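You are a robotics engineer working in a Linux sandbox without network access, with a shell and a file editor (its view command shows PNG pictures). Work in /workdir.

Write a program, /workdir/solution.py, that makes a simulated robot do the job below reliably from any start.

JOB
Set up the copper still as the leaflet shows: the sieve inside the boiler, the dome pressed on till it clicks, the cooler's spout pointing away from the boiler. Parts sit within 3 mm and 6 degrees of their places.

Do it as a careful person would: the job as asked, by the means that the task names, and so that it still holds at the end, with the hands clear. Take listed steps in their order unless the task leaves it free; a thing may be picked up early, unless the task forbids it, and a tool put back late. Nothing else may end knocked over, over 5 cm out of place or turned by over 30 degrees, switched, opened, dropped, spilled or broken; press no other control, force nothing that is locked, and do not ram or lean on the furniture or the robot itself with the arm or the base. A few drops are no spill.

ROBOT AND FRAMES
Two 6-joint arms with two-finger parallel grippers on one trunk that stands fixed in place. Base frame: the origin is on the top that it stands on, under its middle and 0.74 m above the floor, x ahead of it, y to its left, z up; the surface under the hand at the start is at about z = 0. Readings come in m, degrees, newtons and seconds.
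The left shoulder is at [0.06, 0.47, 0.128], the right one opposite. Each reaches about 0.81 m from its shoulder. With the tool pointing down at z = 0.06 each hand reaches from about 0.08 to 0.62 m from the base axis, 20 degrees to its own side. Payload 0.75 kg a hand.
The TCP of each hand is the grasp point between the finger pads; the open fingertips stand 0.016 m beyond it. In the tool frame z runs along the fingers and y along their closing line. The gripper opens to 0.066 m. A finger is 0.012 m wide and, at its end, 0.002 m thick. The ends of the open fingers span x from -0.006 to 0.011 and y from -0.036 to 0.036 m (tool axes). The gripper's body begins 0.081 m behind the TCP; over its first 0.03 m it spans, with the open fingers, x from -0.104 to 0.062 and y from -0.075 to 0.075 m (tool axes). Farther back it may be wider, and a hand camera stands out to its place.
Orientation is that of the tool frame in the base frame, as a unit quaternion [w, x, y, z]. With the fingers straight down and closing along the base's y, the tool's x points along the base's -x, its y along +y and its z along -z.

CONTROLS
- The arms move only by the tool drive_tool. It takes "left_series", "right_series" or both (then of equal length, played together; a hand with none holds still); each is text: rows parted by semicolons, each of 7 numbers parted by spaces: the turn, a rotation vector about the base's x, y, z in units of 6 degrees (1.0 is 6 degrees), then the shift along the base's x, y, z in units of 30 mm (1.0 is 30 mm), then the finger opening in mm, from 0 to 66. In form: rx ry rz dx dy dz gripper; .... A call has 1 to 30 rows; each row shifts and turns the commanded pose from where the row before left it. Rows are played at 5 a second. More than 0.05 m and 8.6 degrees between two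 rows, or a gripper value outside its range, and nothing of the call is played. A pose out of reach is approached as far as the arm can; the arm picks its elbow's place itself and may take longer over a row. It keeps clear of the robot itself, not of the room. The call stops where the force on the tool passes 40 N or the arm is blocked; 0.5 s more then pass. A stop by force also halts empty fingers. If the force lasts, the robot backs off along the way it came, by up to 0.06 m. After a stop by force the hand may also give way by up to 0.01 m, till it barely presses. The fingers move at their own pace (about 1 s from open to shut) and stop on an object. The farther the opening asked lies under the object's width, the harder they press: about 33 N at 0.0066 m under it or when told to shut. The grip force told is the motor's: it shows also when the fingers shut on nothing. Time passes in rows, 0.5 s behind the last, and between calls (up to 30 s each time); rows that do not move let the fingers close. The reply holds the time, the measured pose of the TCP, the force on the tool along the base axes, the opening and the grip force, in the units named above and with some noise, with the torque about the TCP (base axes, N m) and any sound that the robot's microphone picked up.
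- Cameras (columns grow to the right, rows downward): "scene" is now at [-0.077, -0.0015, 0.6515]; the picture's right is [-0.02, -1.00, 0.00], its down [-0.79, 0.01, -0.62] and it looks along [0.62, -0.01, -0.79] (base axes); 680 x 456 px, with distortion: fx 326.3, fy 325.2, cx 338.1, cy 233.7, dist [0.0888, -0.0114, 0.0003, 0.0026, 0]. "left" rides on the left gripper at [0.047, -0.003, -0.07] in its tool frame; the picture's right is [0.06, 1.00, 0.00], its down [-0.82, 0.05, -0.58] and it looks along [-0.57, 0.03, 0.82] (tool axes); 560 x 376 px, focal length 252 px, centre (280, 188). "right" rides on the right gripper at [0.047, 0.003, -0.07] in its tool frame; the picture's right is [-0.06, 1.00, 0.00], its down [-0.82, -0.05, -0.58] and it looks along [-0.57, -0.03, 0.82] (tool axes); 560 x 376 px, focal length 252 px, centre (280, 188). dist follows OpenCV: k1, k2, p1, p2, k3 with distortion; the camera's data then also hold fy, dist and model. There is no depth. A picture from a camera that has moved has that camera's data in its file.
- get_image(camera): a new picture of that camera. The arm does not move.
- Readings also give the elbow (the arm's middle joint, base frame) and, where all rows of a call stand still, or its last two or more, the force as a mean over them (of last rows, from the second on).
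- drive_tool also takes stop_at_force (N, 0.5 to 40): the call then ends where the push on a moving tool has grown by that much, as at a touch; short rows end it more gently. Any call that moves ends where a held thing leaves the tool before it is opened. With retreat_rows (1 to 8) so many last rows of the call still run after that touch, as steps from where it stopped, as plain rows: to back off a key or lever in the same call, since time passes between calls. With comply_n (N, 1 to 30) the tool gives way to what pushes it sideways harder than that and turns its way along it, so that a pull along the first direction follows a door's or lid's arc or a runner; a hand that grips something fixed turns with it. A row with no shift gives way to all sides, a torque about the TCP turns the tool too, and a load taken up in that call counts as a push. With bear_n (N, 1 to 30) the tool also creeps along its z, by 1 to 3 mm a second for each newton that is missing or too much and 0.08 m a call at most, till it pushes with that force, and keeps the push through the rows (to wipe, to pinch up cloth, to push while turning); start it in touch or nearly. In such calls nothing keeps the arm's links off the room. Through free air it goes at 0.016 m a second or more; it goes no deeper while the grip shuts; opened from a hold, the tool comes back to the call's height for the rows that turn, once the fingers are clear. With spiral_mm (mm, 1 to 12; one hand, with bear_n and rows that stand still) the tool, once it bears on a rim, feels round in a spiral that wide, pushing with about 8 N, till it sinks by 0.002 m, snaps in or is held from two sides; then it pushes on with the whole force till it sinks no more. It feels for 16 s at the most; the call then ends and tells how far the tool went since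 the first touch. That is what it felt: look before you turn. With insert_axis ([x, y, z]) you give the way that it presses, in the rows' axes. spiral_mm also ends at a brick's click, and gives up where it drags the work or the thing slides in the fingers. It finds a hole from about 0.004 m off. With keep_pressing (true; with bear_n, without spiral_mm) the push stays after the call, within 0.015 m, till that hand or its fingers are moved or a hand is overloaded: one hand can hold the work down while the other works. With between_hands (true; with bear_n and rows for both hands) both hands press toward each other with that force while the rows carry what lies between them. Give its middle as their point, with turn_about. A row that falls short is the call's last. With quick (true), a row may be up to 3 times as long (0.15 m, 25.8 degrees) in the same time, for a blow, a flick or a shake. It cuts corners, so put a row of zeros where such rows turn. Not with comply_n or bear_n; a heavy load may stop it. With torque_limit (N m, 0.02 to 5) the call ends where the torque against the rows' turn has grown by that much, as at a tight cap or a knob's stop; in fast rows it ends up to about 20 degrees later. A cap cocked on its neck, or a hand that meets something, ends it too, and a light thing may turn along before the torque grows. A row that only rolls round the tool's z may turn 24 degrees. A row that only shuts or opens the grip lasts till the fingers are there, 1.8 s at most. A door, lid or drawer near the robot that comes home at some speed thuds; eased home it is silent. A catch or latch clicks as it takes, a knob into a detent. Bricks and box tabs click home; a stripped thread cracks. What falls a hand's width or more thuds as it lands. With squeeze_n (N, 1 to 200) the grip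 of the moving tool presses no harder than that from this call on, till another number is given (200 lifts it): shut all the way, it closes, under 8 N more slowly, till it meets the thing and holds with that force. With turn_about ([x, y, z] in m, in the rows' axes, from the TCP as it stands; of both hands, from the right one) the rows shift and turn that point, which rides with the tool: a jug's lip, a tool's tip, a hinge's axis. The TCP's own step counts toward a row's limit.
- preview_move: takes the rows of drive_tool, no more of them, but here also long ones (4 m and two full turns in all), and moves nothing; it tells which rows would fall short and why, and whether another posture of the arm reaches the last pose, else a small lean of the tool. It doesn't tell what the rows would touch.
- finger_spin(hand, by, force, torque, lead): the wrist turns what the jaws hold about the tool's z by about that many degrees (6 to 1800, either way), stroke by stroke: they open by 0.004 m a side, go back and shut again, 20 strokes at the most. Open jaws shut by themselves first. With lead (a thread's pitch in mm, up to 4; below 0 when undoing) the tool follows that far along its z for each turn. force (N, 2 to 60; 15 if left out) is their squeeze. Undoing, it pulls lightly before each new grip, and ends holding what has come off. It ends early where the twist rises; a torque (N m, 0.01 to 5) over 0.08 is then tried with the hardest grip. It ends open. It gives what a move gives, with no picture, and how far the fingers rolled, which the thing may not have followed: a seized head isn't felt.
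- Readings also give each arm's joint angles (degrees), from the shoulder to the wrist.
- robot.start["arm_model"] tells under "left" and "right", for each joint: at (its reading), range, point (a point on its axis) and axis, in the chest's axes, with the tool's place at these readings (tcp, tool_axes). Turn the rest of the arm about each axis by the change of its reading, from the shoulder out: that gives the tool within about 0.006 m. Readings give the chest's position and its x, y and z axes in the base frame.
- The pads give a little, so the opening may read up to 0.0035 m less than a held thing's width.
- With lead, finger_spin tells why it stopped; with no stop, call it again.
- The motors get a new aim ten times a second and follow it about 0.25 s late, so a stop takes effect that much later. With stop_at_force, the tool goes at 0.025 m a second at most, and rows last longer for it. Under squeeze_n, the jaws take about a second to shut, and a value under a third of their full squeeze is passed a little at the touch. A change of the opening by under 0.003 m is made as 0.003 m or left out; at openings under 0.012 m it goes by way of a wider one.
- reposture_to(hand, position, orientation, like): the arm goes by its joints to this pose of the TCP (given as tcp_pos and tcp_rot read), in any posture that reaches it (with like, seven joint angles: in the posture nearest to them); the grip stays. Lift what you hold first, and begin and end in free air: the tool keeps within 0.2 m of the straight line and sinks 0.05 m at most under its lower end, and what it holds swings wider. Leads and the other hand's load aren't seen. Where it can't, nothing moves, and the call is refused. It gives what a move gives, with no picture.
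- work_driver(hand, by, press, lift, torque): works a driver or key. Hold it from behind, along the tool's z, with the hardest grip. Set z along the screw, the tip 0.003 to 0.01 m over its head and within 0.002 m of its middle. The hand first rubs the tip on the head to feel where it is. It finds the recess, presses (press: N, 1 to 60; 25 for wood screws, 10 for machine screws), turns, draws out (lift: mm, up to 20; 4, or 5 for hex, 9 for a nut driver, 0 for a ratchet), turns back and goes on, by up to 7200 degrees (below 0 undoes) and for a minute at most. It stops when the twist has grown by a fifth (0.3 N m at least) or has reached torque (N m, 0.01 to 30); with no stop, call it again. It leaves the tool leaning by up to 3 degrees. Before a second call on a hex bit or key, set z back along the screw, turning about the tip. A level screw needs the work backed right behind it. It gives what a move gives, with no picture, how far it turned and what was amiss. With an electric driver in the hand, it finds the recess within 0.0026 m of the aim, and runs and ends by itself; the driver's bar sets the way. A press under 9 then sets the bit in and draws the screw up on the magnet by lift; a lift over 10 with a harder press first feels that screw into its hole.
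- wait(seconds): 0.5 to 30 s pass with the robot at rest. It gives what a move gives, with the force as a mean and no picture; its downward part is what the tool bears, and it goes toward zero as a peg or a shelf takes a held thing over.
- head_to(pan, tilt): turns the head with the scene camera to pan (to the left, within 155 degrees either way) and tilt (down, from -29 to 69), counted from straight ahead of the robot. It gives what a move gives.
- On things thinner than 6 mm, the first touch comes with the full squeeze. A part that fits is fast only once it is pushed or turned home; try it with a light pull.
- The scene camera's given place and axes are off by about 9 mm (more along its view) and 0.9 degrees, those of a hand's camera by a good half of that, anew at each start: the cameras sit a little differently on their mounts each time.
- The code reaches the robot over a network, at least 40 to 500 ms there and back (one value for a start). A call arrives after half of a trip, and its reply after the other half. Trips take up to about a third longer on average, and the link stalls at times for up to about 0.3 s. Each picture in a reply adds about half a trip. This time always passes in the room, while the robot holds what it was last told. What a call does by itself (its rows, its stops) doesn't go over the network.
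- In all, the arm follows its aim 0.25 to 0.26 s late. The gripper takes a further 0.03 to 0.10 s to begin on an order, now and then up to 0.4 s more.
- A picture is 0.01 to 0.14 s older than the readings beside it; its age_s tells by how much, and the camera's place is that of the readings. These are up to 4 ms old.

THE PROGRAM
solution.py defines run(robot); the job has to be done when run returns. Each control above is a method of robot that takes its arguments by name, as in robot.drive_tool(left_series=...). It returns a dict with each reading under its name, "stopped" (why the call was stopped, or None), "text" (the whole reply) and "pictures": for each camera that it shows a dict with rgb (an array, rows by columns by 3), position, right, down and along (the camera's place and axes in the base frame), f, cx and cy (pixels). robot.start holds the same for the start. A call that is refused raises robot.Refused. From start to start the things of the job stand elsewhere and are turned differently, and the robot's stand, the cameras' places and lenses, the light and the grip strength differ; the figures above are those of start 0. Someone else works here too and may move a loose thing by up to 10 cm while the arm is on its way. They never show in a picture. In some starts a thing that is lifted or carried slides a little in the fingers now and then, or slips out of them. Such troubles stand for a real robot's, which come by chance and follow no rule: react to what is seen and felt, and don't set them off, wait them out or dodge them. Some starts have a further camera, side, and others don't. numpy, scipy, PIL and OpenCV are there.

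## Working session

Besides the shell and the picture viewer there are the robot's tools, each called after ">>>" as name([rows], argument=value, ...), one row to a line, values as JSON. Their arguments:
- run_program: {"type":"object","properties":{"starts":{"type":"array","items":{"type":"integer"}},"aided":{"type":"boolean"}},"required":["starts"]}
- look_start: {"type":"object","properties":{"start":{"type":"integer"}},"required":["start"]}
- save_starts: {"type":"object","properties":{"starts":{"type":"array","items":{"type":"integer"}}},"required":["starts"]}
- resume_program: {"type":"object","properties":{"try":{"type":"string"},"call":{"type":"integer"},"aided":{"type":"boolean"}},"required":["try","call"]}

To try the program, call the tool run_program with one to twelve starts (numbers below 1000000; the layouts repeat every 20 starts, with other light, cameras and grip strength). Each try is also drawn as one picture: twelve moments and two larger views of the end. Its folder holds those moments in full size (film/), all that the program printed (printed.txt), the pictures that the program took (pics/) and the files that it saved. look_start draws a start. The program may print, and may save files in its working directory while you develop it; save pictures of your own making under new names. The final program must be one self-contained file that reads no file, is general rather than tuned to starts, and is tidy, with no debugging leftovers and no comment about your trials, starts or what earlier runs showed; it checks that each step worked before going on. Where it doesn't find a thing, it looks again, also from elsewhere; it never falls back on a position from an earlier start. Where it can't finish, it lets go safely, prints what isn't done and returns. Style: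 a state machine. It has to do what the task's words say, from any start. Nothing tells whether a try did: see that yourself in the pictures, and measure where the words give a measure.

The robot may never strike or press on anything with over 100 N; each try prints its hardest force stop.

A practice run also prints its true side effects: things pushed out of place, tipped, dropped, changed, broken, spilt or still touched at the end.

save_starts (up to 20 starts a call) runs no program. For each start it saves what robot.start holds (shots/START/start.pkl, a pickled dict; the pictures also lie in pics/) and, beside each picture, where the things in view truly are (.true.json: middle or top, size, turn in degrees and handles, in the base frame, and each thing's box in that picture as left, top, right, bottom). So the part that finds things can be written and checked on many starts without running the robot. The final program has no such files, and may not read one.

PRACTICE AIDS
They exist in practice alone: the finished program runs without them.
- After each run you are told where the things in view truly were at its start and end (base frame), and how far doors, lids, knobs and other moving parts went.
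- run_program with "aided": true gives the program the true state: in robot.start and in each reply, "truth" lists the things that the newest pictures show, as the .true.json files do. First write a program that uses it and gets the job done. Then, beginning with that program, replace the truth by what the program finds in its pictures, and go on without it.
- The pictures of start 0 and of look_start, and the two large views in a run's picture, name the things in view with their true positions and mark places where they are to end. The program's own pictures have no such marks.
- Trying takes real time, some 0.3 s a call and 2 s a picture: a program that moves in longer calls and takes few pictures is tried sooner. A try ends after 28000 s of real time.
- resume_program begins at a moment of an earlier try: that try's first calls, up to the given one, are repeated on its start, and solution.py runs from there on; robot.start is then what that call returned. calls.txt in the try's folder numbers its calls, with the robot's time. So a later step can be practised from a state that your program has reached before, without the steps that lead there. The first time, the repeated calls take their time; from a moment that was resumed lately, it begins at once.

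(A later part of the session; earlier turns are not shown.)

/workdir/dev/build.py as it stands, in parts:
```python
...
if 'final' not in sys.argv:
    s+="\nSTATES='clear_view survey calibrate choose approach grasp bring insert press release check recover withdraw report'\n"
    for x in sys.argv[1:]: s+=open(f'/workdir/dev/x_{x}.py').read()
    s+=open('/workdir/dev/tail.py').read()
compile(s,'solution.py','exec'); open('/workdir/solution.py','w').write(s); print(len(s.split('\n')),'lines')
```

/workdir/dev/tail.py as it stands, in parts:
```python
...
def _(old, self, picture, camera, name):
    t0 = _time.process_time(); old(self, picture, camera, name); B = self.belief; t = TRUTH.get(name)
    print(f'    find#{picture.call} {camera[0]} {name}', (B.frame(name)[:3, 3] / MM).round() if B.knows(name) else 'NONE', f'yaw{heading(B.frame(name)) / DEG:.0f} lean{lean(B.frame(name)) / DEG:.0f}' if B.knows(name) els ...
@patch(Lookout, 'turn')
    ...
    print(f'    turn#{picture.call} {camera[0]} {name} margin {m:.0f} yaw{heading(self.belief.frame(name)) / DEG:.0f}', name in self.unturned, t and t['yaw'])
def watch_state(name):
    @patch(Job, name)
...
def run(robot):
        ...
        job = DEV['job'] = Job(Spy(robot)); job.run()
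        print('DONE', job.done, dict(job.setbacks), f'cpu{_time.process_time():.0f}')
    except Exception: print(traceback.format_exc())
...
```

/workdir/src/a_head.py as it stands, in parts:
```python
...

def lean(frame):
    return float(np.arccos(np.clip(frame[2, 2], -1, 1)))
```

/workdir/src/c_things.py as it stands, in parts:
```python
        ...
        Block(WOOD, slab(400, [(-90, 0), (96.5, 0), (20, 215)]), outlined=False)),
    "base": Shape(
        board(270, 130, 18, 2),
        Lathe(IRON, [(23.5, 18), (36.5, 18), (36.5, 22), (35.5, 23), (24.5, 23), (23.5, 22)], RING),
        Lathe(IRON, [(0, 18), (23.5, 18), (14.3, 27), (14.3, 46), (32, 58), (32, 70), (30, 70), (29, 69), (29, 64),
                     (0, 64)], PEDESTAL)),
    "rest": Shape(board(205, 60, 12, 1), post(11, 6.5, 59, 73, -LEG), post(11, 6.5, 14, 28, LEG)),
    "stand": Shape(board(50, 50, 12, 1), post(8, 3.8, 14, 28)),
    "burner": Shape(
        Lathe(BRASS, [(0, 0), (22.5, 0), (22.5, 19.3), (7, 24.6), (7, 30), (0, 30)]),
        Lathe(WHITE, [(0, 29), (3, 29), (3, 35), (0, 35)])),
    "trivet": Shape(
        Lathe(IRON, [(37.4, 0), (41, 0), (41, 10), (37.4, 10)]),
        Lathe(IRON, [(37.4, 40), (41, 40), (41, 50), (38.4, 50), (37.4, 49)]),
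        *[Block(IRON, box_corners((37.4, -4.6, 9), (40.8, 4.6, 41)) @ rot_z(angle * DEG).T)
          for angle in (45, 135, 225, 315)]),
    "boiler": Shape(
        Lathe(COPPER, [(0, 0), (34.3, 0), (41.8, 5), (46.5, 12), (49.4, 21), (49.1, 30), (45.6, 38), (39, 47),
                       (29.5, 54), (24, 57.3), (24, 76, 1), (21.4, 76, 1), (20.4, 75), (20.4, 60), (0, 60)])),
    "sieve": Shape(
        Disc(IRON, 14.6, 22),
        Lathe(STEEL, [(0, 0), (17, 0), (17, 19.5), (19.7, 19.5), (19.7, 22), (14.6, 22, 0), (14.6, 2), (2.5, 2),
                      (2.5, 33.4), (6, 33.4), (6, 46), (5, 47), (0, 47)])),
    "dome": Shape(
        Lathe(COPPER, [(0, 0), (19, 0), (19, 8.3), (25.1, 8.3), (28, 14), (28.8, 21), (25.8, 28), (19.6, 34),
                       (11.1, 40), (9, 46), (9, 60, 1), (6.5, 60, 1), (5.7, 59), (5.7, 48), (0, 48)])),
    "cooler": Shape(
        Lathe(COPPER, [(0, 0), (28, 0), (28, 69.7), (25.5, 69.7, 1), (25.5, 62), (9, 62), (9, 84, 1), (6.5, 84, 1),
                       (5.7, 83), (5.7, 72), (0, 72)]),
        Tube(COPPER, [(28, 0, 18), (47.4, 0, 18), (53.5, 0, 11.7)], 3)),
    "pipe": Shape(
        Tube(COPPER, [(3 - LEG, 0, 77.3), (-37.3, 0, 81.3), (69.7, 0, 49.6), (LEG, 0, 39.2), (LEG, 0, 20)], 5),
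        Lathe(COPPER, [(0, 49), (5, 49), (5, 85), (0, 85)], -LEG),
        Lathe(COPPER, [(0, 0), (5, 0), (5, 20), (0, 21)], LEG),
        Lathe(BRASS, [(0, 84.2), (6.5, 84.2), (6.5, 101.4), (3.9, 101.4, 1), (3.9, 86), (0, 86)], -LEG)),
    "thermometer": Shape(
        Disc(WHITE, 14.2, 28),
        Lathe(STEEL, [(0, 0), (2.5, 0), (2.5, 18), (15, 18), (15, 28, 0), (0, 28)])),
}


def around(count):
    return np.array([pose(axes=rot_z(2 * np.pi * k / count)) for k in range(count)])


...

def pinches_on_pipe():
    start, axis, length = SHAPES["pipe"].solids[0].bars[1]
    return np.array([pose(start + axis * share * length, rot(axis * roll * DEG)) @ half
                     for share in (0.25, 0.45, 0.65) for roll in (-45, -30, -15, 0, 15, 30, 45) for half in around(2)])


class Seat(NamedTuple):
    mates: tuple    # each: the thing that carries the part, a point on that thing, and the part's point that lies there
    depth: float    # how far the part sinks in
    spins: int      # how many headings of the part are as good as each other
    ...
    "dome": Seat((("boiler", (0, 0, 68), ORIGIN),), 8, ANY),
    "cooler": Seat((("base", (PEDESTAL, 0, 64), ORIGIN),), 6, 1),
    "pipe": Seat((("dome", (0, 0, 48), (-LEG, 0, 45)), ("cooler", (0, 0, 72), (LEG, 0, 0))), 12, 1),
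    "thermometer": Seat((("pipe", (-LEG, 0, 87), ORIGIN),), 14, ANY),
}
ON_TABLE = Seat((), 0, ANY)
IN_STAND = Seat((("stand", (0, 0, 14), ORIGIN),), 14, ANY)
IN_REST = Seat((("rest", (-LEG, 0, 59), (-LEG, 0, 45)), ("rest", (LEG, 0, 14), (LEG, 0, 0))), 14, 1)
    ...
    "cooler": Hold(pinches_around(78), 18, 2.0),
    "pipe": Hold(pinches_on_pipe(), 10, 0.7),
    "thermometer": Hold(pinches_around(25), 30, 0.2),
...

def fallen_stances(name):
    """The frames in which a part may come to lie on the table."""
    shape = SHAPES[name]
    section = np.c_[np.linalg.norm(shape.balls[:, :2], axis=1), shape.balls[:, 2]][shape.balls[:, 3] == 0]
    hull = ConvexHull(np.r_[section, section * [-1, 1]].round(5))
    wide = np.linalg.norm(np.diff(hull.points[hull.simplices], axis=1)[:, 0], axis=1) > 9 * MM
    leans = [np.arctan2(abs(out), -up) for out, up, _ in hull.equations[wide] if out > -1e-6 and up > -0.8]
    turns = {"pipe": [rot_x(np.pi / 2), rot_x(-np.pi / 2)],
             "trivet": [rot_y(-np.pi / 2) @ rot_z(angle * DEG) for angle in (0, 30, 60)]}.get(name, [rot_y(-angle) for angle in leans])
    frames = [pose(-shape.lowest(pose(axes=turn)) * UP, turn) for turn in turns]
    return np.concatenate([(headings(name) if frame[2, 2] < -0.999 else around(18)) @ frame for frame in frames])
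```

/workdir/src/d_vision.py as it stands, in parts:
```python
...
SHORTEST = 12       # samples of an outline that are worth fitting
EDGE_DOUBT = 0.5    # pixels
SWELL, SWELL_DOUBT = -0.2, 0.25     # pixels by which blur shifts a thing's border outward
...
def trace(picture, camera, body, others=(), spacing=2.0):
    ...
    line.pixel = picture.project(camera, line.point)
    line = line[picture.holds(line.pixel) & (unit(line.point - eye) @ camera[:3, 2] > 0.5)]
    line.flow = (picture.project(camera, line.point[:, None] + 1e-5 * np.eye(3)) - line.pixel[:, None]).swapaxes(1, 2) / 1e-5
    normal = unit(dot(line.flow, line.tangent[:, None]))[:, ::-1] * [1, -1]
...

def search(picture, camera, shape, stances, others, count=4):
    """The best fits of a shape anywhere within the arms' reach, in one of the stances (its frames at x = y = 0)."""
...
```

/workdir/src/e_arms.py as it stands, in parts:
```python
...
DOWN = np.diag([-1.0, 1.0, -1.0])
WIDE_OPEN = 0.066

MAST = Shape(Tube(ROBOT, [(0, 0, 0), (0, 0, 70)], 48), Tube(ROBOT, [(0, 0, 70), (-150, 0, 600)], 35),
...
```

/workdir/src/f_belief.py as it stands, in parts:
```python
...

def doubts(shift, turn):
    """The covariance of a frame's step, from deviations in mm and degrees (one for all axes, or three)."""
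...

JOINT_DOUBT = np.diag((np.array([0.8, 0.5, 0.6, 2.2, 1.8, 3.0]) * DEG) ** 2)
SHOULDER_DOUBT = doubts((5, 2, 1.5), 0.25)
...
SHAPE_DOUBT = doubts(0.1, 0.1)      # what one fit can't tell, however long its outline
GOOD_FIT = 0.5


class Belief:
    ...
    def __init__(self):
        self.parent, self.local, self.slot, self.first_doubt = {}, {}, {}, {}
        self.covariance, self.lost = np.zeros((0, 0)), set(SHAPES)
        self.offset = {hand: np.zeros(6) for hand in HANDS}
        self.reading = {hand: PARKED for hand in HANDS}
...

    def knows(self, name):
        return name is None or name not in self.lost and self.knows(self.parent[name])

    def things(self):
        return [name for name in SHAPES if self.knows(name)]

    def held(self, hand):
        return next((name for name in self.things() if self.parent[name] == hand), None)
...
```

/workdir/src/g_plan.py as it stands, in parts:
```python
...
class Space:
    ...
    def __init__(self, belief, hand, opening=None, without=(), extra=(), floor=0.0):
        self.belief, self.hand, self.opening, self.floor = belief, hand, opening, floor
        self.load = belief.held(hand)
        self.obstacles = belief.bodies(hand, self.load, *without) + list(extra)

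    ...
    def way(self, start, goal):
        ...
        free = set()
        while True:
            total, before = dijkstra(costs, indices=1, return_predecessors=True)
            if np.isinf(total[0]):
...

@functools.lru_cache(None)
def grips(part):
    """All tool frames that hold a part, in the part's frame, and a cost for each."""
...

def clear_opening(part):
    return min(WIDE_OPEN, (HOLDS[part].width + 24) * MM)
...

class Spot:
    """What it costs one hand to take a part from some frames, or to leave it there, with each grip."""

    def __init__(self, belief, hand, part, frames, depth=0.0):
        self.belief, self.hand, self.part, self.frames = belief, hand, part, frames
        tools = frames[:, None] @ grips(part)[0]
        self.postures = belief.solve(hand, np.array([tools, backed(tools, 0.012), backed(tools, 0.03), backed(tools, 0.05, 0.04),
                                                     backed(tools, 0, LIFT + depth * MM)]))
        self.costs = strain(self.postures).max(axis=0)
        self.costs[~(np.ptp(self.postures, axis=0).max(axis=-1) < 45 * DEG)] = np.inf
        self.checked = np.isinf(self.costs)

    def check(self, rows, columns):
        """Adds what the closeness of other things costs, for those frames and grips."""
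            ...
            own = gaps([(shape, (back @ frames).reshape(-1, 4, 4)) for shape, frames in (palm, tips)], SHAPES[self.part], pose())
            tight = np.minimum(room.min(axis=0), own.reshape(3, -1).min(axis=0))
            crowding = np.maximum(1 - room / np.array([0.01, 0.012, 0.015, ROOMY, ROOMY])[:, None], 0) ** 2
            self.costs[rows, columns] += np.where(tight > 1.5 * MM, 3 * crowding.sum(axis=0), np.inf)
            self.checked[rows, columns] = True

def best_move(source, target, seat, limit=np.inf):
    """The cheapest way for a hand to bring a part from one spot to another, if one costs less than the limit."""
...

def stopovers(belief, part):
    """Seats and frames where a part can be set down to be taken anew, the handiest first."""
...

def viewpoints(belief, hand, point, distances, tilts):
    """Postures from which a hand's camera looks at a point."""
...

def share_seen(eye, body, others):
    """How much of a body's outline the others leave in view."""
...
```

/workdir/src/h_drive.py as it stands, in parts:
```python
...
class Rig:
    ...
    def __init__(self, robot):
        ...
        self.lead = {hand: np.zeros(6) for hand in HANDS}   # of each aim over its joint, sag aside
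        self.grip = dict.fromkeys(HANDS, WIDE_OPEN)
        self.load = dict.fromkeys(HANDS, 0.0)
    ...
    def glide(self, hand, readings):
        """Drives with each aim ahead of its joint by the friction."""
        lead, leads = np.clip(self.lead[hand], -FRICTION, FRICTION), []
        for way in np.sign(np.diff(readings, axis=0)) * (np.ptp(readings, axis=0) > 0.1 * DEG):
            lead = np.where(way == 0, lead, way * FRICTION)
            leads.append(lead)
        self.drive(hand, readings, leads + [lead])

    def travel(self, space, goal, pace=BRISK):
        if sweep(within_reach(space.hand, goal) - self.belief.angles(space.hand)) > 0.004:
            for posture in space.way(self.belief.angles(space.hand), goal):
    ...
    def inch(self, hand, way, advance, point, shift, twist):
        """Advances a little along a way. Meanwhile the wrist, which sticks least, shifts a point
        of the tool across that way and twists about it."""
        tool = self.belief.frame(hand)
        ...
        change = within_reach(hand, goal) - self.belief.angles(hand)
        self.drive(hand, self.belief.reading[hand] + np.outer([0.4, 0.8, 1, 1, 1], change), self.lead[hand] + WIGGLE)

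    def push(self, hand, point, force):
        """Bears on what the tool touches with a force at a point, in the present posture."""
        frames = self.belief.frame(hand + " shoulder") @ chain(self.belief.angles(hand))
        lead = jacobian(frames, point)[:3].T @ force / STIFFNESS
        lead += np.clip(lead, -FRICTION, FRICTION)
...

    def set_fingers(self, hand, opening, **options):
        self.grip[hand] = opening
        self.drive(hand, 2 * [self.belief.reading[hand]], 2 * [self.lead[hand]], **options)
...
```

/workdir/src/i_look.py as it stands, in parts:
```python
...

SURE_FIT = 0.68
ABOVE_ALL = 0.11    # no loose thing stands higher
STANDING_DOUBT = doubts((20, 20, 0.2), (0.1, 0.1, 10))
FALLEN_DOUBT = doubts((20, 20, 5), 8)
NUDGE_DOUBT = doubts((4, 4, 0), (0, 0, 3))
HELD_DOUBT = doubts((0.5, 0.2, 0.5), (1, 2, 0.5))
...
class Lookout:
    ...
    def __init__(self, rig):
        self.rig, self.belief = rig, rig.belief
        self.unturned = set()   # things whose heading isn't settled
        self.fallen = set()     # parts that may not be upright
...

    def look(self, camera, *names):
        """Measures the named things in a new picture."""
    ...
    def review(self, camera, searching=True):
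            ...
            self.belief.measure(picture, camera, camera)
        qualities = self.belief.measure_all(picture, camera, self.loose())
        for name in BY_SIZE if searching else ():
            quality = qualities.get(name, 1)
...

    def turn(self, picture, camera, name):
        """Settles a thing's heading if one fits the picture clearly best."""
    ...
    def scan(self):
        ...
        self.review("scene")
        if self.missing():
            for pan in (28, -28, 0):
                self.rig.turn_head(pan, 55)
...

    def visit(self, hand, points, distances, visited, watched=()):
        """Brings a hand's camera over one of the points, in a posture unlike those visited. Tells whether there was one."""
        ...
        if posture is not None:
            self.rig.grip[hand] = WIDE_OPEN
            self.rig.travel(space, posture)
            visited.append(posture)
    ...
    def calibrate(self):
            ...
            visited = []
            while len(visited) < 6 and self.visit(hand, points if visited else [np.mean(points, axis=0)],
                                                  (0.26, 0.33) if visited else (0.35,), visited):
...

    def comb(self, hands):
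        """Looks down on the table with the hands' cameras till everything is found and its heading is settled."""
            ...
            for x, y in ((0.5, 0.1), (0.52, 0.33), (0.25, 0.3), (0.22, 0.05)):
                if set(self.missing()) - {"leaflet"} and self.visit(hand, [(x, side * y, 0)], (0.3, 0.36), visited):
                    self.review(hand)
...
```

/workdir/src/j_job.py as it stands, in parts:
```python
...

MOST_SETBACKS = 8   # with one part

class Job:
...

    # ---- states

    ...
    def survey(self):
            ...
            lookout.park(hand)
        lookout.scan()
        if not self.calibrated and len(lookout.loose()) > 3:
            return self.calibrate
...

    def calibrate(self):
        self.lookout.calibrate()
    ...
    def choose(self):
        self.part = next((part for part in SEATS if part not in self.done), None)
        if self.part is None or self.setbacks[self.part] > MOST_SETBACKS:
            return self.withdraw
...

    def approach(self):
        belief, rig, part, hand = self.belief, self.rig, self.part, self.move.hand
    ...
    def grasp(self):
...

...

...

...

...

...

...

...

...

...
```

```bash
cd /workdir/dev; python - <<'E'
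from ed import *
f='src/c_things.py'
cut(f,'    "base": Shape(','\n\ndef around(','''    "base": Shape(
        board(270, 130, 18, 2),
        Lathe(IRON, [(23.5, 18), (36.5, 18), (36.5, 22), (35.5, 23), (24.5, 23), (23.5, 22)], RING),
        Lathe(IRON, [(0, 18), (23.5, 18), (14.3, 27), (14.3, 46), (32, 58), (32, 70), (30.4, 70), (29.6, 69), (29.6, 62),
                     (0, 62)], PEDESTAL)),
    "rest": Shape(board(205, 60, 12, 1), post(11, 6.5, 59, 73, -LEG), post(11, 6.5, 14, 28, LEG)),
    "stand": Shape(board(50, 50, 12, 1), post(8, 3.8, 14, 28)),
    "burner": Shape(
        Lathe(BRASS, [(0, 0), (21.7, 0), (22.8, 1.4), (22.8, 19), (7, 25), (7, 29), (0, 29)]),
        Lathe(WHITE, [(0, 28), (3, 28), (3, 35), (0, 35)])),
    "trivet": Shape(
        Lathe(IRON, [(37.4, 0), (41, 0), (41, 10), (37.4, 10)]),
        Lathe(IRON, [(37.4, 40), (41, 40), (41, 50), (38.4, 50), (37.4, 49)]),
        *[Block(IRON, box_corners((37.4, -4.6, 9), (40.8, 4.6, 41)) @ rot_z(angle * DEG).T)
          for angle in (45, 135, 225, 315)]),
    "boiler": Shape(
        Lathe(COPPER, [(0, 0), (34.6, 0), (41.9, 5.2), (46.4, 12.2), (49.2, 21.2), (48.8, 30.2), (45, 38.2), (38.4, 47.2),
                       (28.5, 54.2), (24.2, 56.9), (24.2, 76, 1), (21.3, 76, 1), (20.3, 75), (20.3, 60), (0, 60)])),
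    "sieve": Shape(
        Disc(IRON, 14.6, 21.9),
        Lathe(STEEL, [(0, 0), (15.8, 0), (16.8, 1), (16.8, 20.3), (19.8, 20.3), (19.8, 21.9), (14.6, 21.9, 0), (14.6, 2),
                      (2.5, 2), (2.5, 33.9), (5.9, 33.9), (5.9, 46), (5, 47), (0, 47)])),
    "dome": Shape(
        Lathe(COPPER, [(0, 0), (18.4, 0), (19.4, 1), (19.4, 8.2), (24.7, 8.2), (28, 14.8), (28.5, 21.8), (25.1, 28.8),
                       (18, 34.8), (10.8, 40.8), (8.9, 46.8), (8.9, 60, 1), (6.5, 60, 1), (5.7, 59), (5.7, 46), (0, 46)])),
    "cooler": Shape(
        Lathe(COPPER, [(0, 0), (27, 0), (28.6, 1.8), (28.6, 70), (25.5, 70, 1), (25.5, 62), (8.9, 62), (8.9, 84, 1),
                       (6.5, 84, 1), (5.7, 83), (5.7, 70), (0, 70)]),
        Tube(COPPER, [(28, 0, 17.8), (48.4, 0, 17.8), (53.5, 0, 12.2)], 3.1)),
    "pipe": Shape(
        Tube(COPPER, [(3 - LEG, 0, 77), (-37.3, 0, 81), (69.8, 0, 49), (LEG, 0, 38.8), (LEG, 0, 20)], 4.9),
        Lathe(COPPER, [(0, 45), (4.3, 45), (4.9, 45.6), (4.9, 85), (0, 85)], -LEG),
        Lathe(COPPER, [(0, 0), (4.3, 0), (4.9, 0.6), (4.9, 20), (0, 21)], LEG),
        Lathe(BRASS, [(0, 84), (6.4, 84), (6.4, 101), (4, 101, 1), (3.1, 100), (3.1, 87), (0, 87)], -LEG)),
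    "thermometer": Shape(
        Disc(WHITE, 14.9, 28),
        Lathe(STEEL, [(0, 0), (2, 0), (2.5, 0.6), (2.5, 18), (15, 18), (15, 28, 0), (0, 28)])),
}
''')
sub(f,'(("base", (PEDESTAL, 0, 64), ORIGIN),), 6','(("base", (PEDESTAL, 0, 62), ORIGIN),), 8')
sub(f,'(("dome", (0, 0, 48), (-LEG, 0, 45)), ("cooler", (0, 0, 72), (LEG, 0, 0))), 12','(("dome", (0, 0, 46), (-LEG, 0, 45)), ("cooler", (0, 0, 70), (LEG, 0, 0))), 14')
f='src/h_drive.py'
sub(f,'''        lead, leads = np.clip(self.lead[hand], -FRICTION, FRICTION), []
''','''        start, lead, leads = self.belief.reading[hand], np.clip(self.lead[hand], -FRICTION, FRICTION), []
''')
sub(f,'''        self.drive(hand, readings, leads + [lead])
''','''        self.drive(hand, readings, leads + [lead])
        drift = (self.lead[hand] - lead) * (np.abs(self.belief.reading[hand] - start) > 1.5 * DEG)
        self.aim[hand], self.lead[hand] = self.aim[hand] - 0.7 * drift, self.lead[hand] - 0.7 * drift
''')
sub(f,'''ahead of its joint by the friction."""''','''ahead of its joint by the friction. What a joint then misses by is allowed for next time."""''')
E
cd ..; dev/pp.sh 013_start4 '== approach thermometer' 200 130 | grep -B4 -A3 -m1 Setback;  dev/pp.sh 013_start4 '== insert pipe' 18 170 | sed -E 's/go\[.*F\[/F[/'; grep -h "== approach" runs/013_start[24]/printed.txt | awk '{print $3,$6,$7,$8}' | uniq | tr '\n' ';'
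```

```text
 fit#619 r thermometer q0.94x115 d[-0.81 -0.92 0.21 -1.92 1.87 3.08] m2.6
 est thermometer [194.86 -402.84 36.79] lean5.5 in base [-66.82 -530.42 33.12 -2.81 3.84 15.81] truth ([0.203, -0.399, 0.047], [0.
 in hand [1.77 0.27 0.44 0.75 5.11 -0.17]
== bring thermometer #619 cpu101 
Setback: the right arm can't reach that far
== recover thermometer #619 cpu101 
 #620 t1100 r n3 go[0. 0. 0.] miss[0.62 0.11 -0.9 ] F[0.5, -0.8, 0.9] gap28.0/29.8 
== survey thermometer #620 cpu101 
== insert pipe #525 cpu93 
 #526 t959 l n5 F[2.9, -4.4, 0.2] gap8.8/30.1 off[-0.47 0.74 -18.45 -0.48 0.36 -18.19] tw-0.1 lean0.1 
 #527 t961 l n5 F[-0.3, -0.8, -1.7] gap8.8/30.1 off[0.62 -1.16 -14.63 0.75 -2.09 -13.51] tw-0.2 lean0.6 
 #528 t962 l n5 F[0.6, -2.6, -1.4] gap8.8/29.9 off[0.36 0.25 -14.46 0.35 -0.46 -13.96] tw-0.3 lean0.2 
 #529 t964 l n5 F[2.4, -5.0, 0.6] gap8.8/30.6 off[-0.6 1.43 -14.3 -0.63 1.72 -14.61] tw0.0 lean0.2 
 #530 t966 l n5 F[1.0, -2.8, 0.2] gap8.8/29.8 off[0.32 -0.64 -14.52 0.51 -0.65 -13.88] tw0.1 lean0.4 
 #531 t967 l n5 F[1.2, -1.3, -0.2] gap8.8/30.5 off[-0.07 0.23 -14.53 -0.21 -0.13 -14.72] tw-0.1 lean0.1 
 #532 t969 l n5 F[1.9, -2.5, -0.8] gap8.8/30.3 off[-0.23 0.3 -13.14 -0.25 0.46 -13.36] tw0.1 lean0.1 
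 #533 t970 l n5 F[1.3, -1.7, 0.2] gap8.8/29.9 off[-0.03 0.19 -12.07 0.01 0.52 -12.21] tw0.1 lean0.1 
 #534 t972 l n5 F[1.5, -4.2, -0.1] gap8.8/29.8 off[0.18 0.23 -10.67 0.14 0.2 -10.78] tw-0.0 lean0.1 
 #535 t974 l n5 F[1.8, -1.9, 0.2] gap8.8/29.8 off[-0.05 0.05 -9.06 -0.22 0.09 -9.64] tw-0.0 lean0.2 
 #536 t975 l n5 F[-0.4, -2.1, 1.2] gap8.8/29.5 off[-0.27 -0.03 -8.3 -0.52 -0.19 -9.01] tw-0.1 lean0.3 
 #537 t976 l n3 F[0.0, 0.7, 0.3] gap8.8/29.5 off[0.77 -1.01 -6.26 0.78 -1.66 -5.73] tw-0.2 lean0.3 
 fit#538 r boiler q0.96x119 d[-0.43 -0.05 0.25 0.01 0.01 0.05] m3.7
 fit#538 r dome q0.94x135 d[-0.4 -0.13 0.23 0.02 -0.1 -0.57] m3.8
 fit#538 r cooler q0.87x265 d[0.2 -0.07 0.02 0.09 0.07 -0.01] m1.9
 fit#538 r pipe q0.95x208 d[0.07 -0.34 0.65 -0.52 -0.26 -0.65] m1.5
 fit#539 l base q0.82x185 d[-0.06 0.07 -0.08 -0.06 0.08 0.03] m1.1
burner left tilt0 cost1.5;trivet left tilt0 cost0.6;boiler left tilt25 cost0.6;sieve left tilt12 cost1.7;dome left tilt12 cost0.1;cooler right tilt12 cost0.4;cooler right tilt12 cost0.1;pipe right tilt29 cost1.3;thermometer right tilt55 cost4.0;burner left tilt0 cost1.8;trivet left tilt0 cost0.6;boiler left tilt0 cost0.0;sieve left tilt-12 cost1.8;dome left tilt12 cost0.1;cooler right tilt-45 cost2.9;pipe left tilt42 cost2.6;thermometer right tilt-45 cost3.2;
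```

```bash
cd /workdir/dev; cp -r ../src ../tmp/src_a; python - <<'E'
from ed import *
f='src/c_things.py'
cut(f,"def pinches_on_pipe","class Seat",'''def pinches_on_pipe():
    """Places on its long run, and on either leg."""
    start, axis, length = SHAPES["pipe"].solids[0].bars[1]
    run = [pose(start + axis * share * length, rot(axis * roll * DEG)) @ half
           for share in (0.25, 0.45, 0.65) for roll in (-90, -45, -30, -15, 0, 15, 30, 45, 90) for half in around(2)]
    return np.concatenate([run, pose((-LEG * MM, 0, 0)) @ pinches_around(94), pose((LEG * MM, 0, 0)) @ pinches_around(29)])


''')
sub(f,'Hold(pinches_on_pipe(), 10, 0.7)','Hold(pinches_on_pipe(), 11, 0.7)')
cut(f,"def fallen_stances",None,'''def fallen_stances(name):
    """The frames in which a part may come to lie on the table."""
    shape = SHAPES[name]
    section = np.c_[np.linalg.norm(shape.balls[:, :2], axis=1), shape.balls[:, 2]][shape.balls[:, 3] == 0]
    hull = ConvexHull(np.r_[section, section * [-1, 1]].round(5))
    wide = np.linalg.norm(np.diff(hull.points[hull.simplices], axis=1)[:, 0], axis=1) > 9.5 * MM
    turns = [rot_y(-np.arctan2(abs(out), -up)) for out, up, _ in hull.equations[wide] if out > -1e-6 and up > -0.8]
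    if name == "pipe":
        turns = [rot_y(-np.pi / 2) @ rot_z(side * np.pi / 2) for side in (1, -1)]
    if name == "trivet":
        turns = [rot_y(-np.pi / 2) @ rot_z(angle * DEG) for angle in (0, 30, 60)]
    return np.concatenate([around(18) @ pose(-shape.lowest(pose(axes=turn)) * UP, turn) for turn in turns])
''')

f='src/d_vision.py'
sub(f,"""    line = line[picture.holds(line.pixel) & (unit(line.point - eye) @ camera[:3, 2] > 0.5)]
""","""    ahead = (line.point - eye) @ camera[:3, 2]
    line = line[picture.holds(line.pixel) & (ahead > np.maximum(0.03, 0.5 * np.linalg.norm(line.point - eye, axis=1)))]
""")
cut(f,"def search(",None,'''def fit_views(views, shape, frame, doubt):
    """One fit to several views, each a picture with its camera and the other bodies in it."""
    fits = {}
    for k, (picture, camera, others) in 2 * list(enumerate(views)):
        known = np.linalg.inv(doubt) + sum(found.information for other, found in fits.items() if other != k and found.quality > GOOD_FIT)
        fits[k] = fit(picture, camera, (shape, frame), others, np.linalg.inv(known) + doubts(0.6, 0.5))
        frame = fits[k].frame if fits[k].quality > GOOD_FIT else frame
    lengths = [found.length + 1 for found in fits.values()]
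    return Fit(frame, known, np.average([found.quality for found in fits.values()], weights=lengths), sum(lengths))


def search(view, shape, stances, doubt, place=(0.3, 0, 0), reach=0.7):
    """The best fits of a shape within reach of a place, near one of the stances (its frames at x = y = 0)."""
    picture, camera, others = view
    eye, height = camera[:3, 3], np.mean([carry(stance, shape.middle)[2] for stance in stances])
    distances, seeds = np.min([picture.distances(material) for material in set(shape.materials)], axis=0), []
    for corner in itertools.product(*(range(0, size, TILE) for size in picture.size)):
        slope = -picture.rays(camera, np.add(corner, TILE / 2))[0, 2]
        if slope < 0.2 or eye[2] < height + 0.05:
            continue
        radius = shape.radius * picture.focal[0] * slope / (eye[2] - height)
        stride = int(np.clip(radius / 8, 2, 8))
        pixels = np.mgrid[:TILE:stride, :TILE:stride].reshape(2, -1).T + corner
        pixels = pixels[picture.holds(pixels)]
        pixels = pixels[(distances[:, pixels[:, 1], pixels[:, 0]] < 1.2 * radius).mean(axis=0) > 0.55]
        if not len(pixels):
            continue
        rays = picture.rays(camera, pixels)
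        spots = eye + rays * ((height - eye[2]) / rays[:, 2:])
        rays = rays[(spots[:, 0] > 0.03) & (np.linalg.norm((spots - place)[:, :2], axis=1) < reach)]
        for stance in stances if len(rays) else ():
            middle = carry(stance, shape.middle)
            spots = eye + rays * ((middle[2] - eye[2]) / rays[:, 2:])
            centre = spots.mean(axis=0)
            line = trace(picture, camera, (shape, shifted(stance, centre - middle)), spacing=max(2, radius / 7))
            line = line[line.border].thinned(60)
            if len(line) >= SHORTEST:
                score = picture.closeness(line, line.pixel + np.einsum("nij,mj->mni", line.flow, spots - centre), stride)
                seeds.append((score.max(), spots[score.argmax()], shifted(stance, spots[score.argmax()] - middle)))
    tried, fits = [], []
    for score, spot, frame in sorted(seeds, key=lambda seed: -seed[0]):
        if len(tried) < 16 and score > 0.3 and sum(norm(spot - other) < shape.radius for other in tried) < 3 + len(stances) // 20:
            tried.append(spot)
            fits.append(fit(picture, camera, (shape, frame), others, doubt + doubts(np.array([1, 1, 0]) * shape.radius / 0.012, 0)))
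    return sorted(fits, key=lambda found: -found.quality)
''')
sub(f,"EDGE_DOUBT = 0.5 ","GOOD_FIT, SURE_FIT = 0.5, 0.68      # shares of an outline that lie on edges\nEDGE_DOUBT = 0.5 ")
f='src/f_belief.py'
cut(f,"def doubts(","JOINT_DOUBT","")
sub(f,"GOOD_FIT = 0.5\n","")
cut('src/a_head.py',"def lean(",None,'''def lean(frame):
    return float(np.arccos(np.clip(frame[2, 2], -1, 1)))


def doubts(shift, turn):
    """The covariance of a frame's step, from deviations in mm and degrees (one for all axes, or three)."""
    return np.diag(np.r_[np.broadcast_to(shift, 3) * MM, np.broadcast_to(turn, 3) * DEG] ** 2)

''')
sub(f,"        self.covariance, self.lost = np.zeros((0, 0)), set(SHAPES)\n","        self.covariance = np.zeros((0, 0))\n")
cut(f,"    def knows(","    def held(",'''    def things(self):
        return [name for name in SHAPES if name in self.local]

''')

f='src/g_plan.py'
sub(f,"        self.load = belief.held(hand)\n","        self.load = None if belief.held(hand) in without else belief.held(hand)\n")
sub(f,"GAZE =","EYE = np.array([47.0, 0.0, -70.0]) * MM     # about where a hand's camera sits\nGAZE =")
cut(f,"@functools.lru_cache(None)\ndef grips","def clear_opening",'''def grips(part, frame):
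    """The tool frames that can take a part as it lies, in the part's frame, and a cost for each.
    A grip is raised a little where the fingertips would touch what the part lies on."""
    tilts = (-60, -45, -35, -25, -12, 0, 12, 25, 35, 45, 55, 65) if lean(frame) < 20 * DEG else range(-180, 180, 12)
    leans = np.array([pose(axes=rot_y(-tilt * DEG) @ DOWN) @ pose(-PINCH) for tilt in tilts])
    tools = frame @ (HOLDS[part].pinches[:, None] @ leans).reshape(-1, 4, 4)
    raised = np.maximum(0, SHAPES[part].lowest(frame) + 1.2 * MM - fingers(clear_opening(part) / MM).lowest(tools))
    tools[:, 2, 3] += raised
    tools = inverse(frame) @ tools[(tools[:, 2, 2] < -0.35) & (raised < 4.5 * MM)]
    off_middle = np.linalg.norm(tools[:, :2, :3] @ PINCH + tools[:, :2, 3], axis=1)
    blinded = 1 - ramp(SHAPES[part].distance(tools[:, :3, :3] @ EYE + tools[:, :3, 3]), 0.03, 0.055)
    return tools, 3 * np.arccos(np.clip(-tools[:, 2, 2], -1, 1)) ** 2 + 2 * tools[:, 2, 1] ** 2 + 600 * off_middle ** 2 + 3 * blinded


''')
cut(f,"class Spot:","    def check(",'''class Spot:
    """What it costs one hand to take a part from some frames, or to leave it there, with each of some grips."""

    def __init__(self, belief, hand, part, frames, depth, choice):
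        self.belief, self.hand, self.part, self.frames, self.choice = belief, hand, part, frames, choice
        tools = frames[:, None] @ choice[0]
        self.postures = belief.solve(hand, np.array([tools, backed(tools, 0.012), backed(tools, 0.03), backed(tools, 0.05, 0.04),
                                                     backed(tools, 0, LIFT + depth * MM)]))
        self.costs = strain(self.postures).max(axis=0)
        self.costs[~(np.ptp(self.postures, axis=0).max(axis=-1) < 45 * DEG)] = np.inf
        self.checked = np.isinf(self.costs)

''')
sub(f,"np.where(tight > 1.5 * MM, 3","np.where(tight > 0.5 * MM, 3")
sub(f,"            tight = np.minimum(room.min(axis=0), own.reshape(3, -1).min(axis=0))\n","            tight = np.minimum(room.min(axis=0), own.reshape(3, -1).min(axis=0) - MM)\n")
cut(f,"def best_move(","    while True:\n        costs = source",'''def takers(belief, part, frame, depth=0.0):
    return [Spot(belief, hand, part, frame[None], depth, grips(part, frame)) for hand in HANDS]


def holder(belief, part):
    """The spot of a part that is in a hand already."""
    spot = Spot(belief, belief.parent[part], part, belief.frame(part)[None], 0, (inverse(belief.local[part])[None], np.zeros(1)))
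    spot.costs[:], spot.checked[:] = 0, True
    return spot


def best_move(source, frames, seat, limit=np.inf, extra=0.0):
    """The cheapest way for a hand to bring a part from a spot to one of the frames, if one costs less than the limit."""
    tools, grip_costs = source.choice
    if not (source.costs + grip_costs < limit).any():
        return None
    target = Spot(source.belief, source.hand, source.part, frames, seat.depth, source.choice)
    target.costs += extra
''')
cut(f,"def stopovers(","def viewpoints(",'''def free_places(belief, part):
    """Places on the table with room for a part, the handiest first."""
    spots = np.array([(x, y, 0) for x in np.arange(0.14, 0.5, 0.02) for y in np.arange(-0.4, 0.41, 0.02)])
    room = np.min([shape.distance(carry(inverse(frame), spots + 0.02 * UP)) for shape, frame in belief.bodies(part)], axis=0)
    room -= SHAPES[part].radius
    chosen = []
    for k in np.argsort(np.hypot(spots[:, 0] - 0.2, 2 * spots[:, 1]) - 6 * np.minimum(room, 0.06)):
        if room[k] > 0.015 and len(chosen) < 8 and all(norm(spots[k] - other) > 0.07 for other in chosen):
            chosen.append(spots[k])
    return chosen


def stopovers(belief, part):
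    """Seats and frames where a part can be set down upright to be taken anew."""
    holders = {"thermometer": IN_STAND, "pipe": IN_REST}
    if part not in holders:
        turns = around(8 if SEATS[part].spins == 1 else 1)
        return [(ON_TABLE, pose(place) @ turn) for place in free_places(belief, part) for turn in turns]
    return [(holders[part], seat_frame(belief, holders[part]))] if holders[part].mates[0][0] in belief.things() else []


def turn_over(sources):
    """A move that lays a fallen part down less overturned, or with its top toward an arm that can stand it up."""
    belief, part, moves = sources[0].belief, sources[0].part, []
    stances = fallen_stances(part)[::2]
    for place, source in itertools.product(free_places(belief, part)[:4], sources):
        toward = unit(min((SHOULDERS[hand][:2, 3] - place[:2] for hand in HANDS), key=norm))
        frames = np.array([shifted(stance, place - carry(stance, SHAPES[part].middle) * [1, 1, 0]) for stance in stances])
        extra = 30 * np.array([lean(stance) for stance in stances]) - 6 * stances[:, :2, 2] @ toward
        moves.append(best_move(source, frames, LYING, extra=extra[:, None]))
    return cheapest(moves)


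def plan_move(belief, part):
    """The next move of a part: into its seat, or to a stopover if two moves are much easier than one."""
    seat, frame = SEATS[part], belief.frame(part)
    sources = [holder(belief, part)] if belief.parent[part] in HANDS else takers(belief, part, frame)
    goals = seat_frame(belief, seat) @ around(seat.spins)
    best = cheapest(best_move(source, goals, seat) for source in sources)
    for halt, stop in stopovers(belief, part):
        limit = best.cost - 4 if best else np.inf
        first = limit > 1 and cheapest(best_move(source, stop @ around(seat.spins), halt, limit) for source in sources)
        second = first and cheapest(best_move(source, goals, seat, limit - first.cost) for source in takers(belief, part, stop, halt.depth))
        if second:
            best = first._replace(cost=first.cost + second.cost + 4)
    return best or (turn_over(sources) if lean(frame) > 20 * DEG else None)


''')
cut(f,"def share_seen(",None,'''def share_seen(camera, body, others):
    """How much of a body's outline is in a hand camera's picture and not hidden by the others."""
    (shape, frame), eye = body, camera[:3, 3]
    points = carry(frame, shape.outline(carry(inverse(frame), eye))[1][::7]) - eye
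    x, y, z = (points @ camera[:3, :3]).T
    free = cast(eye, unit(points), in_line(eye, body, others))[0] > np.linalg.norm(points, axis=1) - 2 * MM
    return np.mean(free & (np.abs(x) < z) & (np.abs(y) < 0.7 * z))


def best_view(space, postures, costs, watched):
    """The posture that shows the watched bodies best for its cost, among those that keep well clear of everything."""
    if not len(postures):
        return None
    belief, hand = space.belief, space.hand
    costs = np.where(space.clearance(postures) > 1.5 * ROOMY, costs + 0.3 * strain(postures), np.inf)
    best, least = None, np.inf
    for k in np.argsort(costs)[:80]:
        if costs[k] < least:
            camera = belief.tool(hand, postures[k]) @ belief.local[hand + " camera"]
            others = space.obstacles + belief.arm_bodies(hand, postures[k], NEARLY_SHUT)[-1:]
            seen = [share_seen(camera, body, [other for other in others if other[0] is not body[0]]) for body in watched]
            cost = costs[k] + 5 * (1 - np.mean(seen or [1]))
            if cost < least:
                best, least = postures[k], cost
    return best
''')
sub('src/e_arms.py',"WIDE_OPEN = 0.066\n","WIDE_OPEN, NEARLY_SHUT = 0.066, 0.012\n")
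sub('src/c_things.py',"ON_TABLE = Seat((), 0, ANY)\n","ON_TABLE, LYING = Seat((), 0, ANY), Seat((), 0, 0)\n")

f='src/h_drive.py'
sub(f,"self.aim[hand] - 0.7 * drift, self.lead[hand] - 0.7 * drift\n","self.aim[hand] - 0.7 * drift, self.lead[hand] - 0.7 * drift\n        self.free_lead[hand] = self.lead[hand]\n")
sub(f,"        self.grip = dict","        self.free_lead = dict(self.lead)                    # as it was when the tool last moved freely\n        self.grip = dict")
sub(f,'''of the tool across that way and twists about it."""''','''of the tool across that way and twists about it. Returns how far that point advanced."""''')
sub(f,"change), self.lead[hand] + WIGGLE)\n","""change), self.lead[hand] + WIGGLE)
        gone = (carry(self.belief.frame(hand) @ inverse(tool), point) - point) @ way
        if gone > 0.7 * advance:
            self.free_lead[hand] = self.lead[hand]
        return gone
""")
cut(f,"        lead = jacobian(frames, point)[:3].T","\n    def set_fingers",'''        lead = self.free_lead[hand] + jacobian(frames, point)[:3].T @ force / STIFFNESS
        self.drive(hand, 4 * [self.belief.reading[hand]], np.linspace(self.lead[hand], lead, 5)[1:])
''')

f='src/i_look.py'
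sub(f,"SURE_FIT = 0.68\n","")
cut(f,"STANDING_DOUBT =","NUDGE_DOUBT",'''STANDING_DOUBT = doubts((20, 20, 0.2), (0.1, 0.1, 10))
FALLEN_DOUBT = doubts((6, 6, 10), 12)
''')
cut(f,"        self.unturned = set()","    def look(",'''        self.missing = set(SHAPES)  # things to be found; those that were known still count as obstacles
        self.unturned = set()       # things whose heading isn't settled
        self.fallen = set()         # parts that may lie anyhow
        self.refuted = []           # things, and the places where a close look didn't find them

    def loose(self):
        return [name for name in self.belief.things() if self.belief.parent[name] is None]

    def lose(self, name):
        self.missing.add(name)
        self.refuted.append((name, self.belief.frame(name)[:3, 3]))

    def drop(self, name):
        """Takes a part that left the fingers to lie on whatever is under it, until it is seen."""
        frame = self.belief.frame(name)
        fall = min(frame[2, 3], cast(frame[:3, 3], -UP[None], self.belief.bodies(name, *HANDS))[0][0])
        self.belief.put(name, None, shifted(frame, -fall * UP), FALLEN_DOUBT)
        self.fallen.add(name)

    def view(self, camera, picture, name):
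        return picture, self.belief.frame(camera + " camera"), self.belief.in_sight(camera, name)

''')
cut(f,"        qualities = self.belief.measure_all(picture, camera, self.loose())\n","    def turn(",'''        qualities = self.belief.measure_all(picture, camera, [name for name in self.loose() if name not in self.fallen])
        for name in BY_SIZE if searching else ():
            if qualities.get(name, 0) > SURE_FIT:
                self.missing.discard(name)
            elif qualities.get(name, 1) < 0.3 and camera in HANDS and name != "leaflet":
                self.lose(name)
            if qualities.get(name, 1) < GOOD_FIT or name in self.missing:
                self.find(picture, camera, name)
        for name in self.unturned - self.missing:
            self.turn(picture, camera, name)
        return picture

    def stances(self, name):
        return np.concatenate([upright_stances(name)] + ([fallen_stances(name)] if name in self.fallen else []))

    def find(self, picture, camera, name):
        shape, view = SHAPES[name], self.view(camera, picture, name)
        doubted = [place for other, place in self.refuted if other == name]
        for found in search(view, shape, self.stances(name), doubts(2, (0.5, 0.5, 8))):
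            wanted = SURE_FIT + 0.15 * any(norm(found.frame[:3, 3] - place) < 0.015 for place in doubted)
            whole = len(trace(picture, view[1], (shape, found.frame)))
            if found.quality > wanted and found.length > whole / 2 and self.is_vacant(name, found.frame):
                if name in self.fallen:
                    self.found(name, found.frame, FALLEN_DOUBT)
                else:
                    place = *found.frame[:2, 3], upright_stances(name)[0, 2, 3]
                    self.found(name, pose(place, rot_z(heading(found.frame))), STANDING_DOUBT)
                self.belief.measure(picture, camera, name)
                return

    def found(self, name, frame, doubt):
        self.belief.put(name, None, frame, doubt)
        self.missing.discard(name)
        if name in ("rest", "trivet", "cooler"):
            self.unturned.add(name)

    def is_vacant(self, name, frame):
        """Whether no other thing takes up that place."""
        points = carry(frame, (SHAPES[name].balls[:, :3] + SHAPES[name].middle) / 2)
        others = [other for other in set(self.belief.things()) - self.missing - self.fallen - {name} if {name, other} != {"pipe", "rest"}]
        return all(np.mean(SHAPES[other].distance(carry(inverse(self.belief.frame(other)), points)) < MM) < 0.2 for other in others)

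''')
sub(f,"        if self.missing():\n","        if self.missing - {\"leaflet\"}:\n")
sub(f,"    def visit(self, hand, points, distances, visited, watched=()):","    def visit(self, hand, points, distances, visited, watched=(), opening=NEARLY_SHUT):")
sub(f,"            self.rig.grip[hand] = WIDE_OPEN\n","            self.rig.grip[hand] = opening\n")
cut(f,"            while len(visited) < 6 and","    def comb(",'''            for k, opening in enumerate((WIDE_OPEN, 0.03, WIDE_OPEN, NEARLY_SHUT, NEARLY_SHUT, NEARLY_SHUT)):
                if self.visit(hand, points if k else [np.mean(points, axis=0)], (0.26, 0.33) if k else (0.35,), visited, (), opening):
                    records.append((hand, self.review(hand, searching=k > 1), dict(belief.reading), dict(belief.opening)))
            self.park(hand)
        records.append(("scene", self.rig.picture("scene"), dict(belief.reading), dict(belief.opening)))
        belief.start_over()
        for camera, picture, readings, openings in records:
            for hand in HANDS:
                belief.read_arm(hand, readings[hand], openings[hand])
            if camera in HANDS:
                belief.measure(picture, camera, camera)
            belief.measure_all(picture, camera, self.loose())

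''')
sub(f,'''if set(self.missing()) - {"leaflet"} and''','''if self.missing - {"leaflet"} and''')
open('/workdir/src/i_look.py','a').write('''
    def inspect(self, name, hands):
        """Settles how a fallen part lies, from close views of the place where it is thought to be."""
        belief, shape, views = self.belief, SHAPES[name], []
        body = shape, belief.frame(name)
        place = carry(body[1], shape.middle)
        for hand in sorted(hands, key=lambda hand: norm(SHOULDERS[hand][:3, 3] - place)):
            visited = []
            while len(views) < 3 and self.visit(hand, [place], (0.23, 0.3), visited, [body]):
                views.append(self.view(hand, self.review(hand, searching=False), name))
            self.park(hand)
        frames = [body[1]]
        for view, height in itertools.product(views, {0, 0.04 * round(shape.lowest(body[1]) / 0.04)}):
            frames += [found.frame for found in search(view, shape, pose(height * UP) @ self.stances(name), FALLEN_DOUBT, place, 0.15)[:5]]
        fits = [fit_views(views, shape, frame, 4 * FALLEN_DOUBT) for frame in frames if views]
        fits = [found for found in fits if found.quality > 0.6 and shape.lowest(found.frame) > -3 * MM and self.is_vacant(name, found.frame)]
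        if not fits:
            self.lose(name)
            return
        frame = max(fits, key=lambda found: np.sqrt(found.length) * (found.quality - GOOD_FIT)).frame
        if name not in PERIODS:
            frame = frame @ pose(axes=rot_z(np.arctan2(frame[2, 1], frame[2, 0])))
        self.found(name, shifted(frame, max(0, -shape.lowest(frame)) * UP), doubts(1, 2))
        self.fallen.discard(name)
''')

f='src/j_job.py'
cut(f,"MOST_SETBACKS =","    # ---- states",'''MOST_TRIES = 10     # with one part
MOST_SETBACKS = 4   # within one try


class Job:
    """The state machine. Each state is a method that returns the next state; a setback leads to `recover`."""

    def __init__(self, robot):
        self.rig = Rig(robot)
        self.belief, self.lookout = self.rig.belief, Lookout(self.rig)
        self.done, self.tries, self.setbacks, self.calibrated = [], collections.Counter(), 0, False
        self.part, self.move, self.way_back, self.helper = None, None, None, None

    def run(self):
        state = self.clear_view
        while state:
            try:
                state = state()
            except (Setback, self.rig.robot.Refused) as setback:
                print(f"Setback: {setback}")
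                self.setbacks += 1
                state = self.recover if self.setbacks <= MOST_SETBACKS else self.report

''')
cut(f,"        lookout.scan()\n","    def calibrate(",'''        for name in lookout.fallen.intersection(self.belief.things()) - lookout.missing:
            lookout.inspect(name, free)
        lookout.scan()
        if not self.calibrated and len(lookout.loose()) > 3:
            return self.calibrate
        lookout.comb(free)
        return self.choose

''')
cut(f,"        if self.part is None or self.setbacks[","    def approach(",'''        self.tries[self.part] += 1
        self.setbacks = 0
        if self.part is None or self.tries[self.part] > MOST_TRIES + 2 * self.holding():
            return self.report
        if {"base", self.part} & (self.lookout.missing | self.lookout.fallen):
            self.lookout.fallen |= {self.part} & self.lookout.missing
            return self.survey
        if self.holding():
            return self.bring
        self.move = plan_move(self.belief, self.part)
        if self.move is None:
            print(f"Neither hand can take the {self.part} as it lies.")
            self.lookout.fallen.add(self.part)
            self.tries[self.part] += 3
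            return self.survey
        return self.approach

''')
sub(f,'''        belief.attach(part, hand)
        self.lookout.look(hand, part)
''','''        belief.attach(part, hand)
''')
cut(f,"    def bring(","    def press(",'''    def bring(self):
        belief, hand = self.belief, self.move.hand
        self.move = self.tries[self.part] <= MOST_TRIES and plan_move(belief, self.part) or self.way_back
        self.rig.travel(Space(belief, hand), belief.solve(hand, self.over_goal(LIFT)), STEADY)
        self.call_helper()
        self.watch()
        self.rig.reach(hand, self.over_goal(0.009))
        self.watch()
        return self.insert

    def insert(self):
        self.lower(2.5 * MM)
        self.watch()
        self.lower(-np.inf)
        self.rig.load[self.move.hand] = 0
        self.watch()
        if not self.sits(extra_height=3 * MM * self.clicks()):
            raise Setback(f"the {self.part} did not sink into its place")
        return self.press if self.clicks() else self.release

''')
sub(f,"for force in (7, 12, 17, 22, 27, 32):","for force in (8, 12, 16, 20, 24, 28, 31):")
sub(f,'''            self.done.append(self.part)
        return self.survey
''','''            self.done.append(self.part)
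        if self.move.seat is LYING:
            self.lookout.fallen.add(self.part)
        return self.survey
''')
sub(f,'''            belief.lost.add(part)
            self.lookout.fallen.add(part)
''','''            self.lookout.drop(part)
''')
cut(f,"    def withdraw(","    def report(","")
sub(f,"if all(self.belief.knows(name) for name, _, _ in seat.mates):","if all(name in self.belief.things() for name, _, _ in seat.mates):")
sub(f,"        return ON_TABLE\n","        return ON_TABLE if lean(self.belief.frame(self.part)) < 20 * DEG else LYING\n")
sub(f,"[self.part].quality < GOOD_FIT:","[self.part].quality < 0.4:")
sub(f,"* (seat.spins < ANY)\n","* (0 < seat.spins < ANY)\n")
cut(f,"        aside = np.linalg.norm(off[:, :2], axis=1).max() * bool","\n    def call_helper",'''        near = np.linalg.norm(off[:, :2], axis=1).max() < 3 * MM and -off[:, 2].min() < 2.5 * MM + extra_height
        return not self.move.seat.mates or near and max(tilt, abs(twist)) < 6 * DEG
''')
sub(f,"self.rig.grip[other] = WIDE_OPEN","self.rig.grip[other] = NEARLY_SHUT")
cut(f,"        if max(found[names[0]].quality","    def bear(",'''        for name in (self.part, *(mate[0] for mate in self.move.seat.mates)):
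            if max(found[name].quality for found in fits) < GOOD_FIT:
                if name in self.lookout.loose():
                    self.lookout.lose(name)
                raise Setback(f"the {name} is not where it was")

    def lower(self, height):
        """Lowers the part, keeping it in line with its seat, to a height over the rim or till it bears on something."""
        stalled, trims, depth = 0.0, 0, self.move.seat.depth * MM
        for _ in range(50):
            points, off, twist = self.misfit()
            over_rim, aside = -off[:, 2].max() - depth, np.linalg.norm(off[:, :2], axis=1).max()
            if over_rim < height + MM or stalled > (3 * MM if over_rim + depth < 1.5 * MM else 7 * MM):
                return
            trimming = depth and 0 < over_rim < 3.5 * MM and aside > (0.7 + 0.05 * trims) * MM
            advance = 0 if trimming else 2 * MM
            gain = 0.55 if over_rim > 0 else 0.5 * ramp(aside, 0.7 * MM, 2.5 * MM)
            gone = self.rig.inch(self.move.hand, -UP, advance, points.mean(axis=0), gain * off.mean(axis=0), -gain * twist)
            trims += bool(trimming)
            stalled = 0 if gone > MM and over_rim + depth > -2 * MM else stalled + advance - min(gone, MM)
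        raise Setback(f"the {self.part} did not come to rest")

''')
sub('dev/build.py',"recover withdraw report","recover report")
f='dev/tail.py'
s=open('/workdir/'+f).read().replace("B.knows(name)","name not in self.missing").replace("dict(job.setbacks)","{k: v for k, v in job.tries.items() if v > 1}")
s=s.replace("def watch_state(name):",'''@patch(Lookout, 'inspect')
def _(old, self, name, hands):
    t0 = _time.process_time(); old(self, name, hands); f = self.belief.frame(name); t = TRUTH.get(name)
    print(f'    inspect#{self.rig.robot.n} {name}', 'NONE' if name in self.missing else '', (carry(f, SHAPES[name].middle) / MM).round(), f'lean{lean(f) / DEG:.0f} low{SHAPES[name].lowest(f) / MM:.1f}', t and (t['centre'], t['foot_top_z'], t['tilt']), f'{_time.process_time() - t0:.1f}s')
def watch_state(name):''')
open('/workdir/'+f,'w').write(s)
E
cat t4.py; cd ..; python dev/build.py
```

```text
from lib import *
def world(s):
    B=Belief()
    for n,t in layout(s).items(): B.put(n,None,true_pose(t),doubts(1,1))
    for h in HANDS: B.local[h+' camera']=pose((.047,0,-.07))
    return B
def play(B,label):
    out=[]; t0=time.time()
    for part in SEATS:
        for k in range(3):
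            try: m=plan_move(B,part)
            except Setback as e: out.append(f'{part[:4]}:FAIL'); B.put(part,None,seat_frame(B,SEATS[part]),doubts(1,1)); break
            w=''
            try:
                t=B.frame(part)@m.grip; q1=B.solve(m.hand,backed(t,.05,.04)); w+=str(len(Space(B,m.hand).way(PARKED,q1)))
                q2=B.solve(m.hand,backed(t,0,LIFT)); q3=B.solve(m.hand,backed(m.goal@m.grip,0,LIFT+m.seat.depth*MM))
                w+=str(len(Space(B,m.hand,HOLDS[part].width*MM,(part,inverse(m.grip))).way(q2,q3)))
            except Setback as e: w+='NOWAY'
            out.append(f"{part[:4]}:{m.hand[0].upper()}{np.arccos(-m.grip[2,2])/DEG*np.sign(-m.grip[2,0]+1e-6):.0f}/{m.cost:.1f}{'' if m.seat is SEATS[part] else '*'}[{w}]")
            B.put(part,None,m.goal,doubts(1,1))
            if m.seat is SEATS[part]: break
    print(label,f'{time.time()-t0:.0f}s',' '.join(out),flush=True)
if __name__=='__main__':
    for s in map(int,sys.argv[1:]): play(world(s),s)
2057 lines
```

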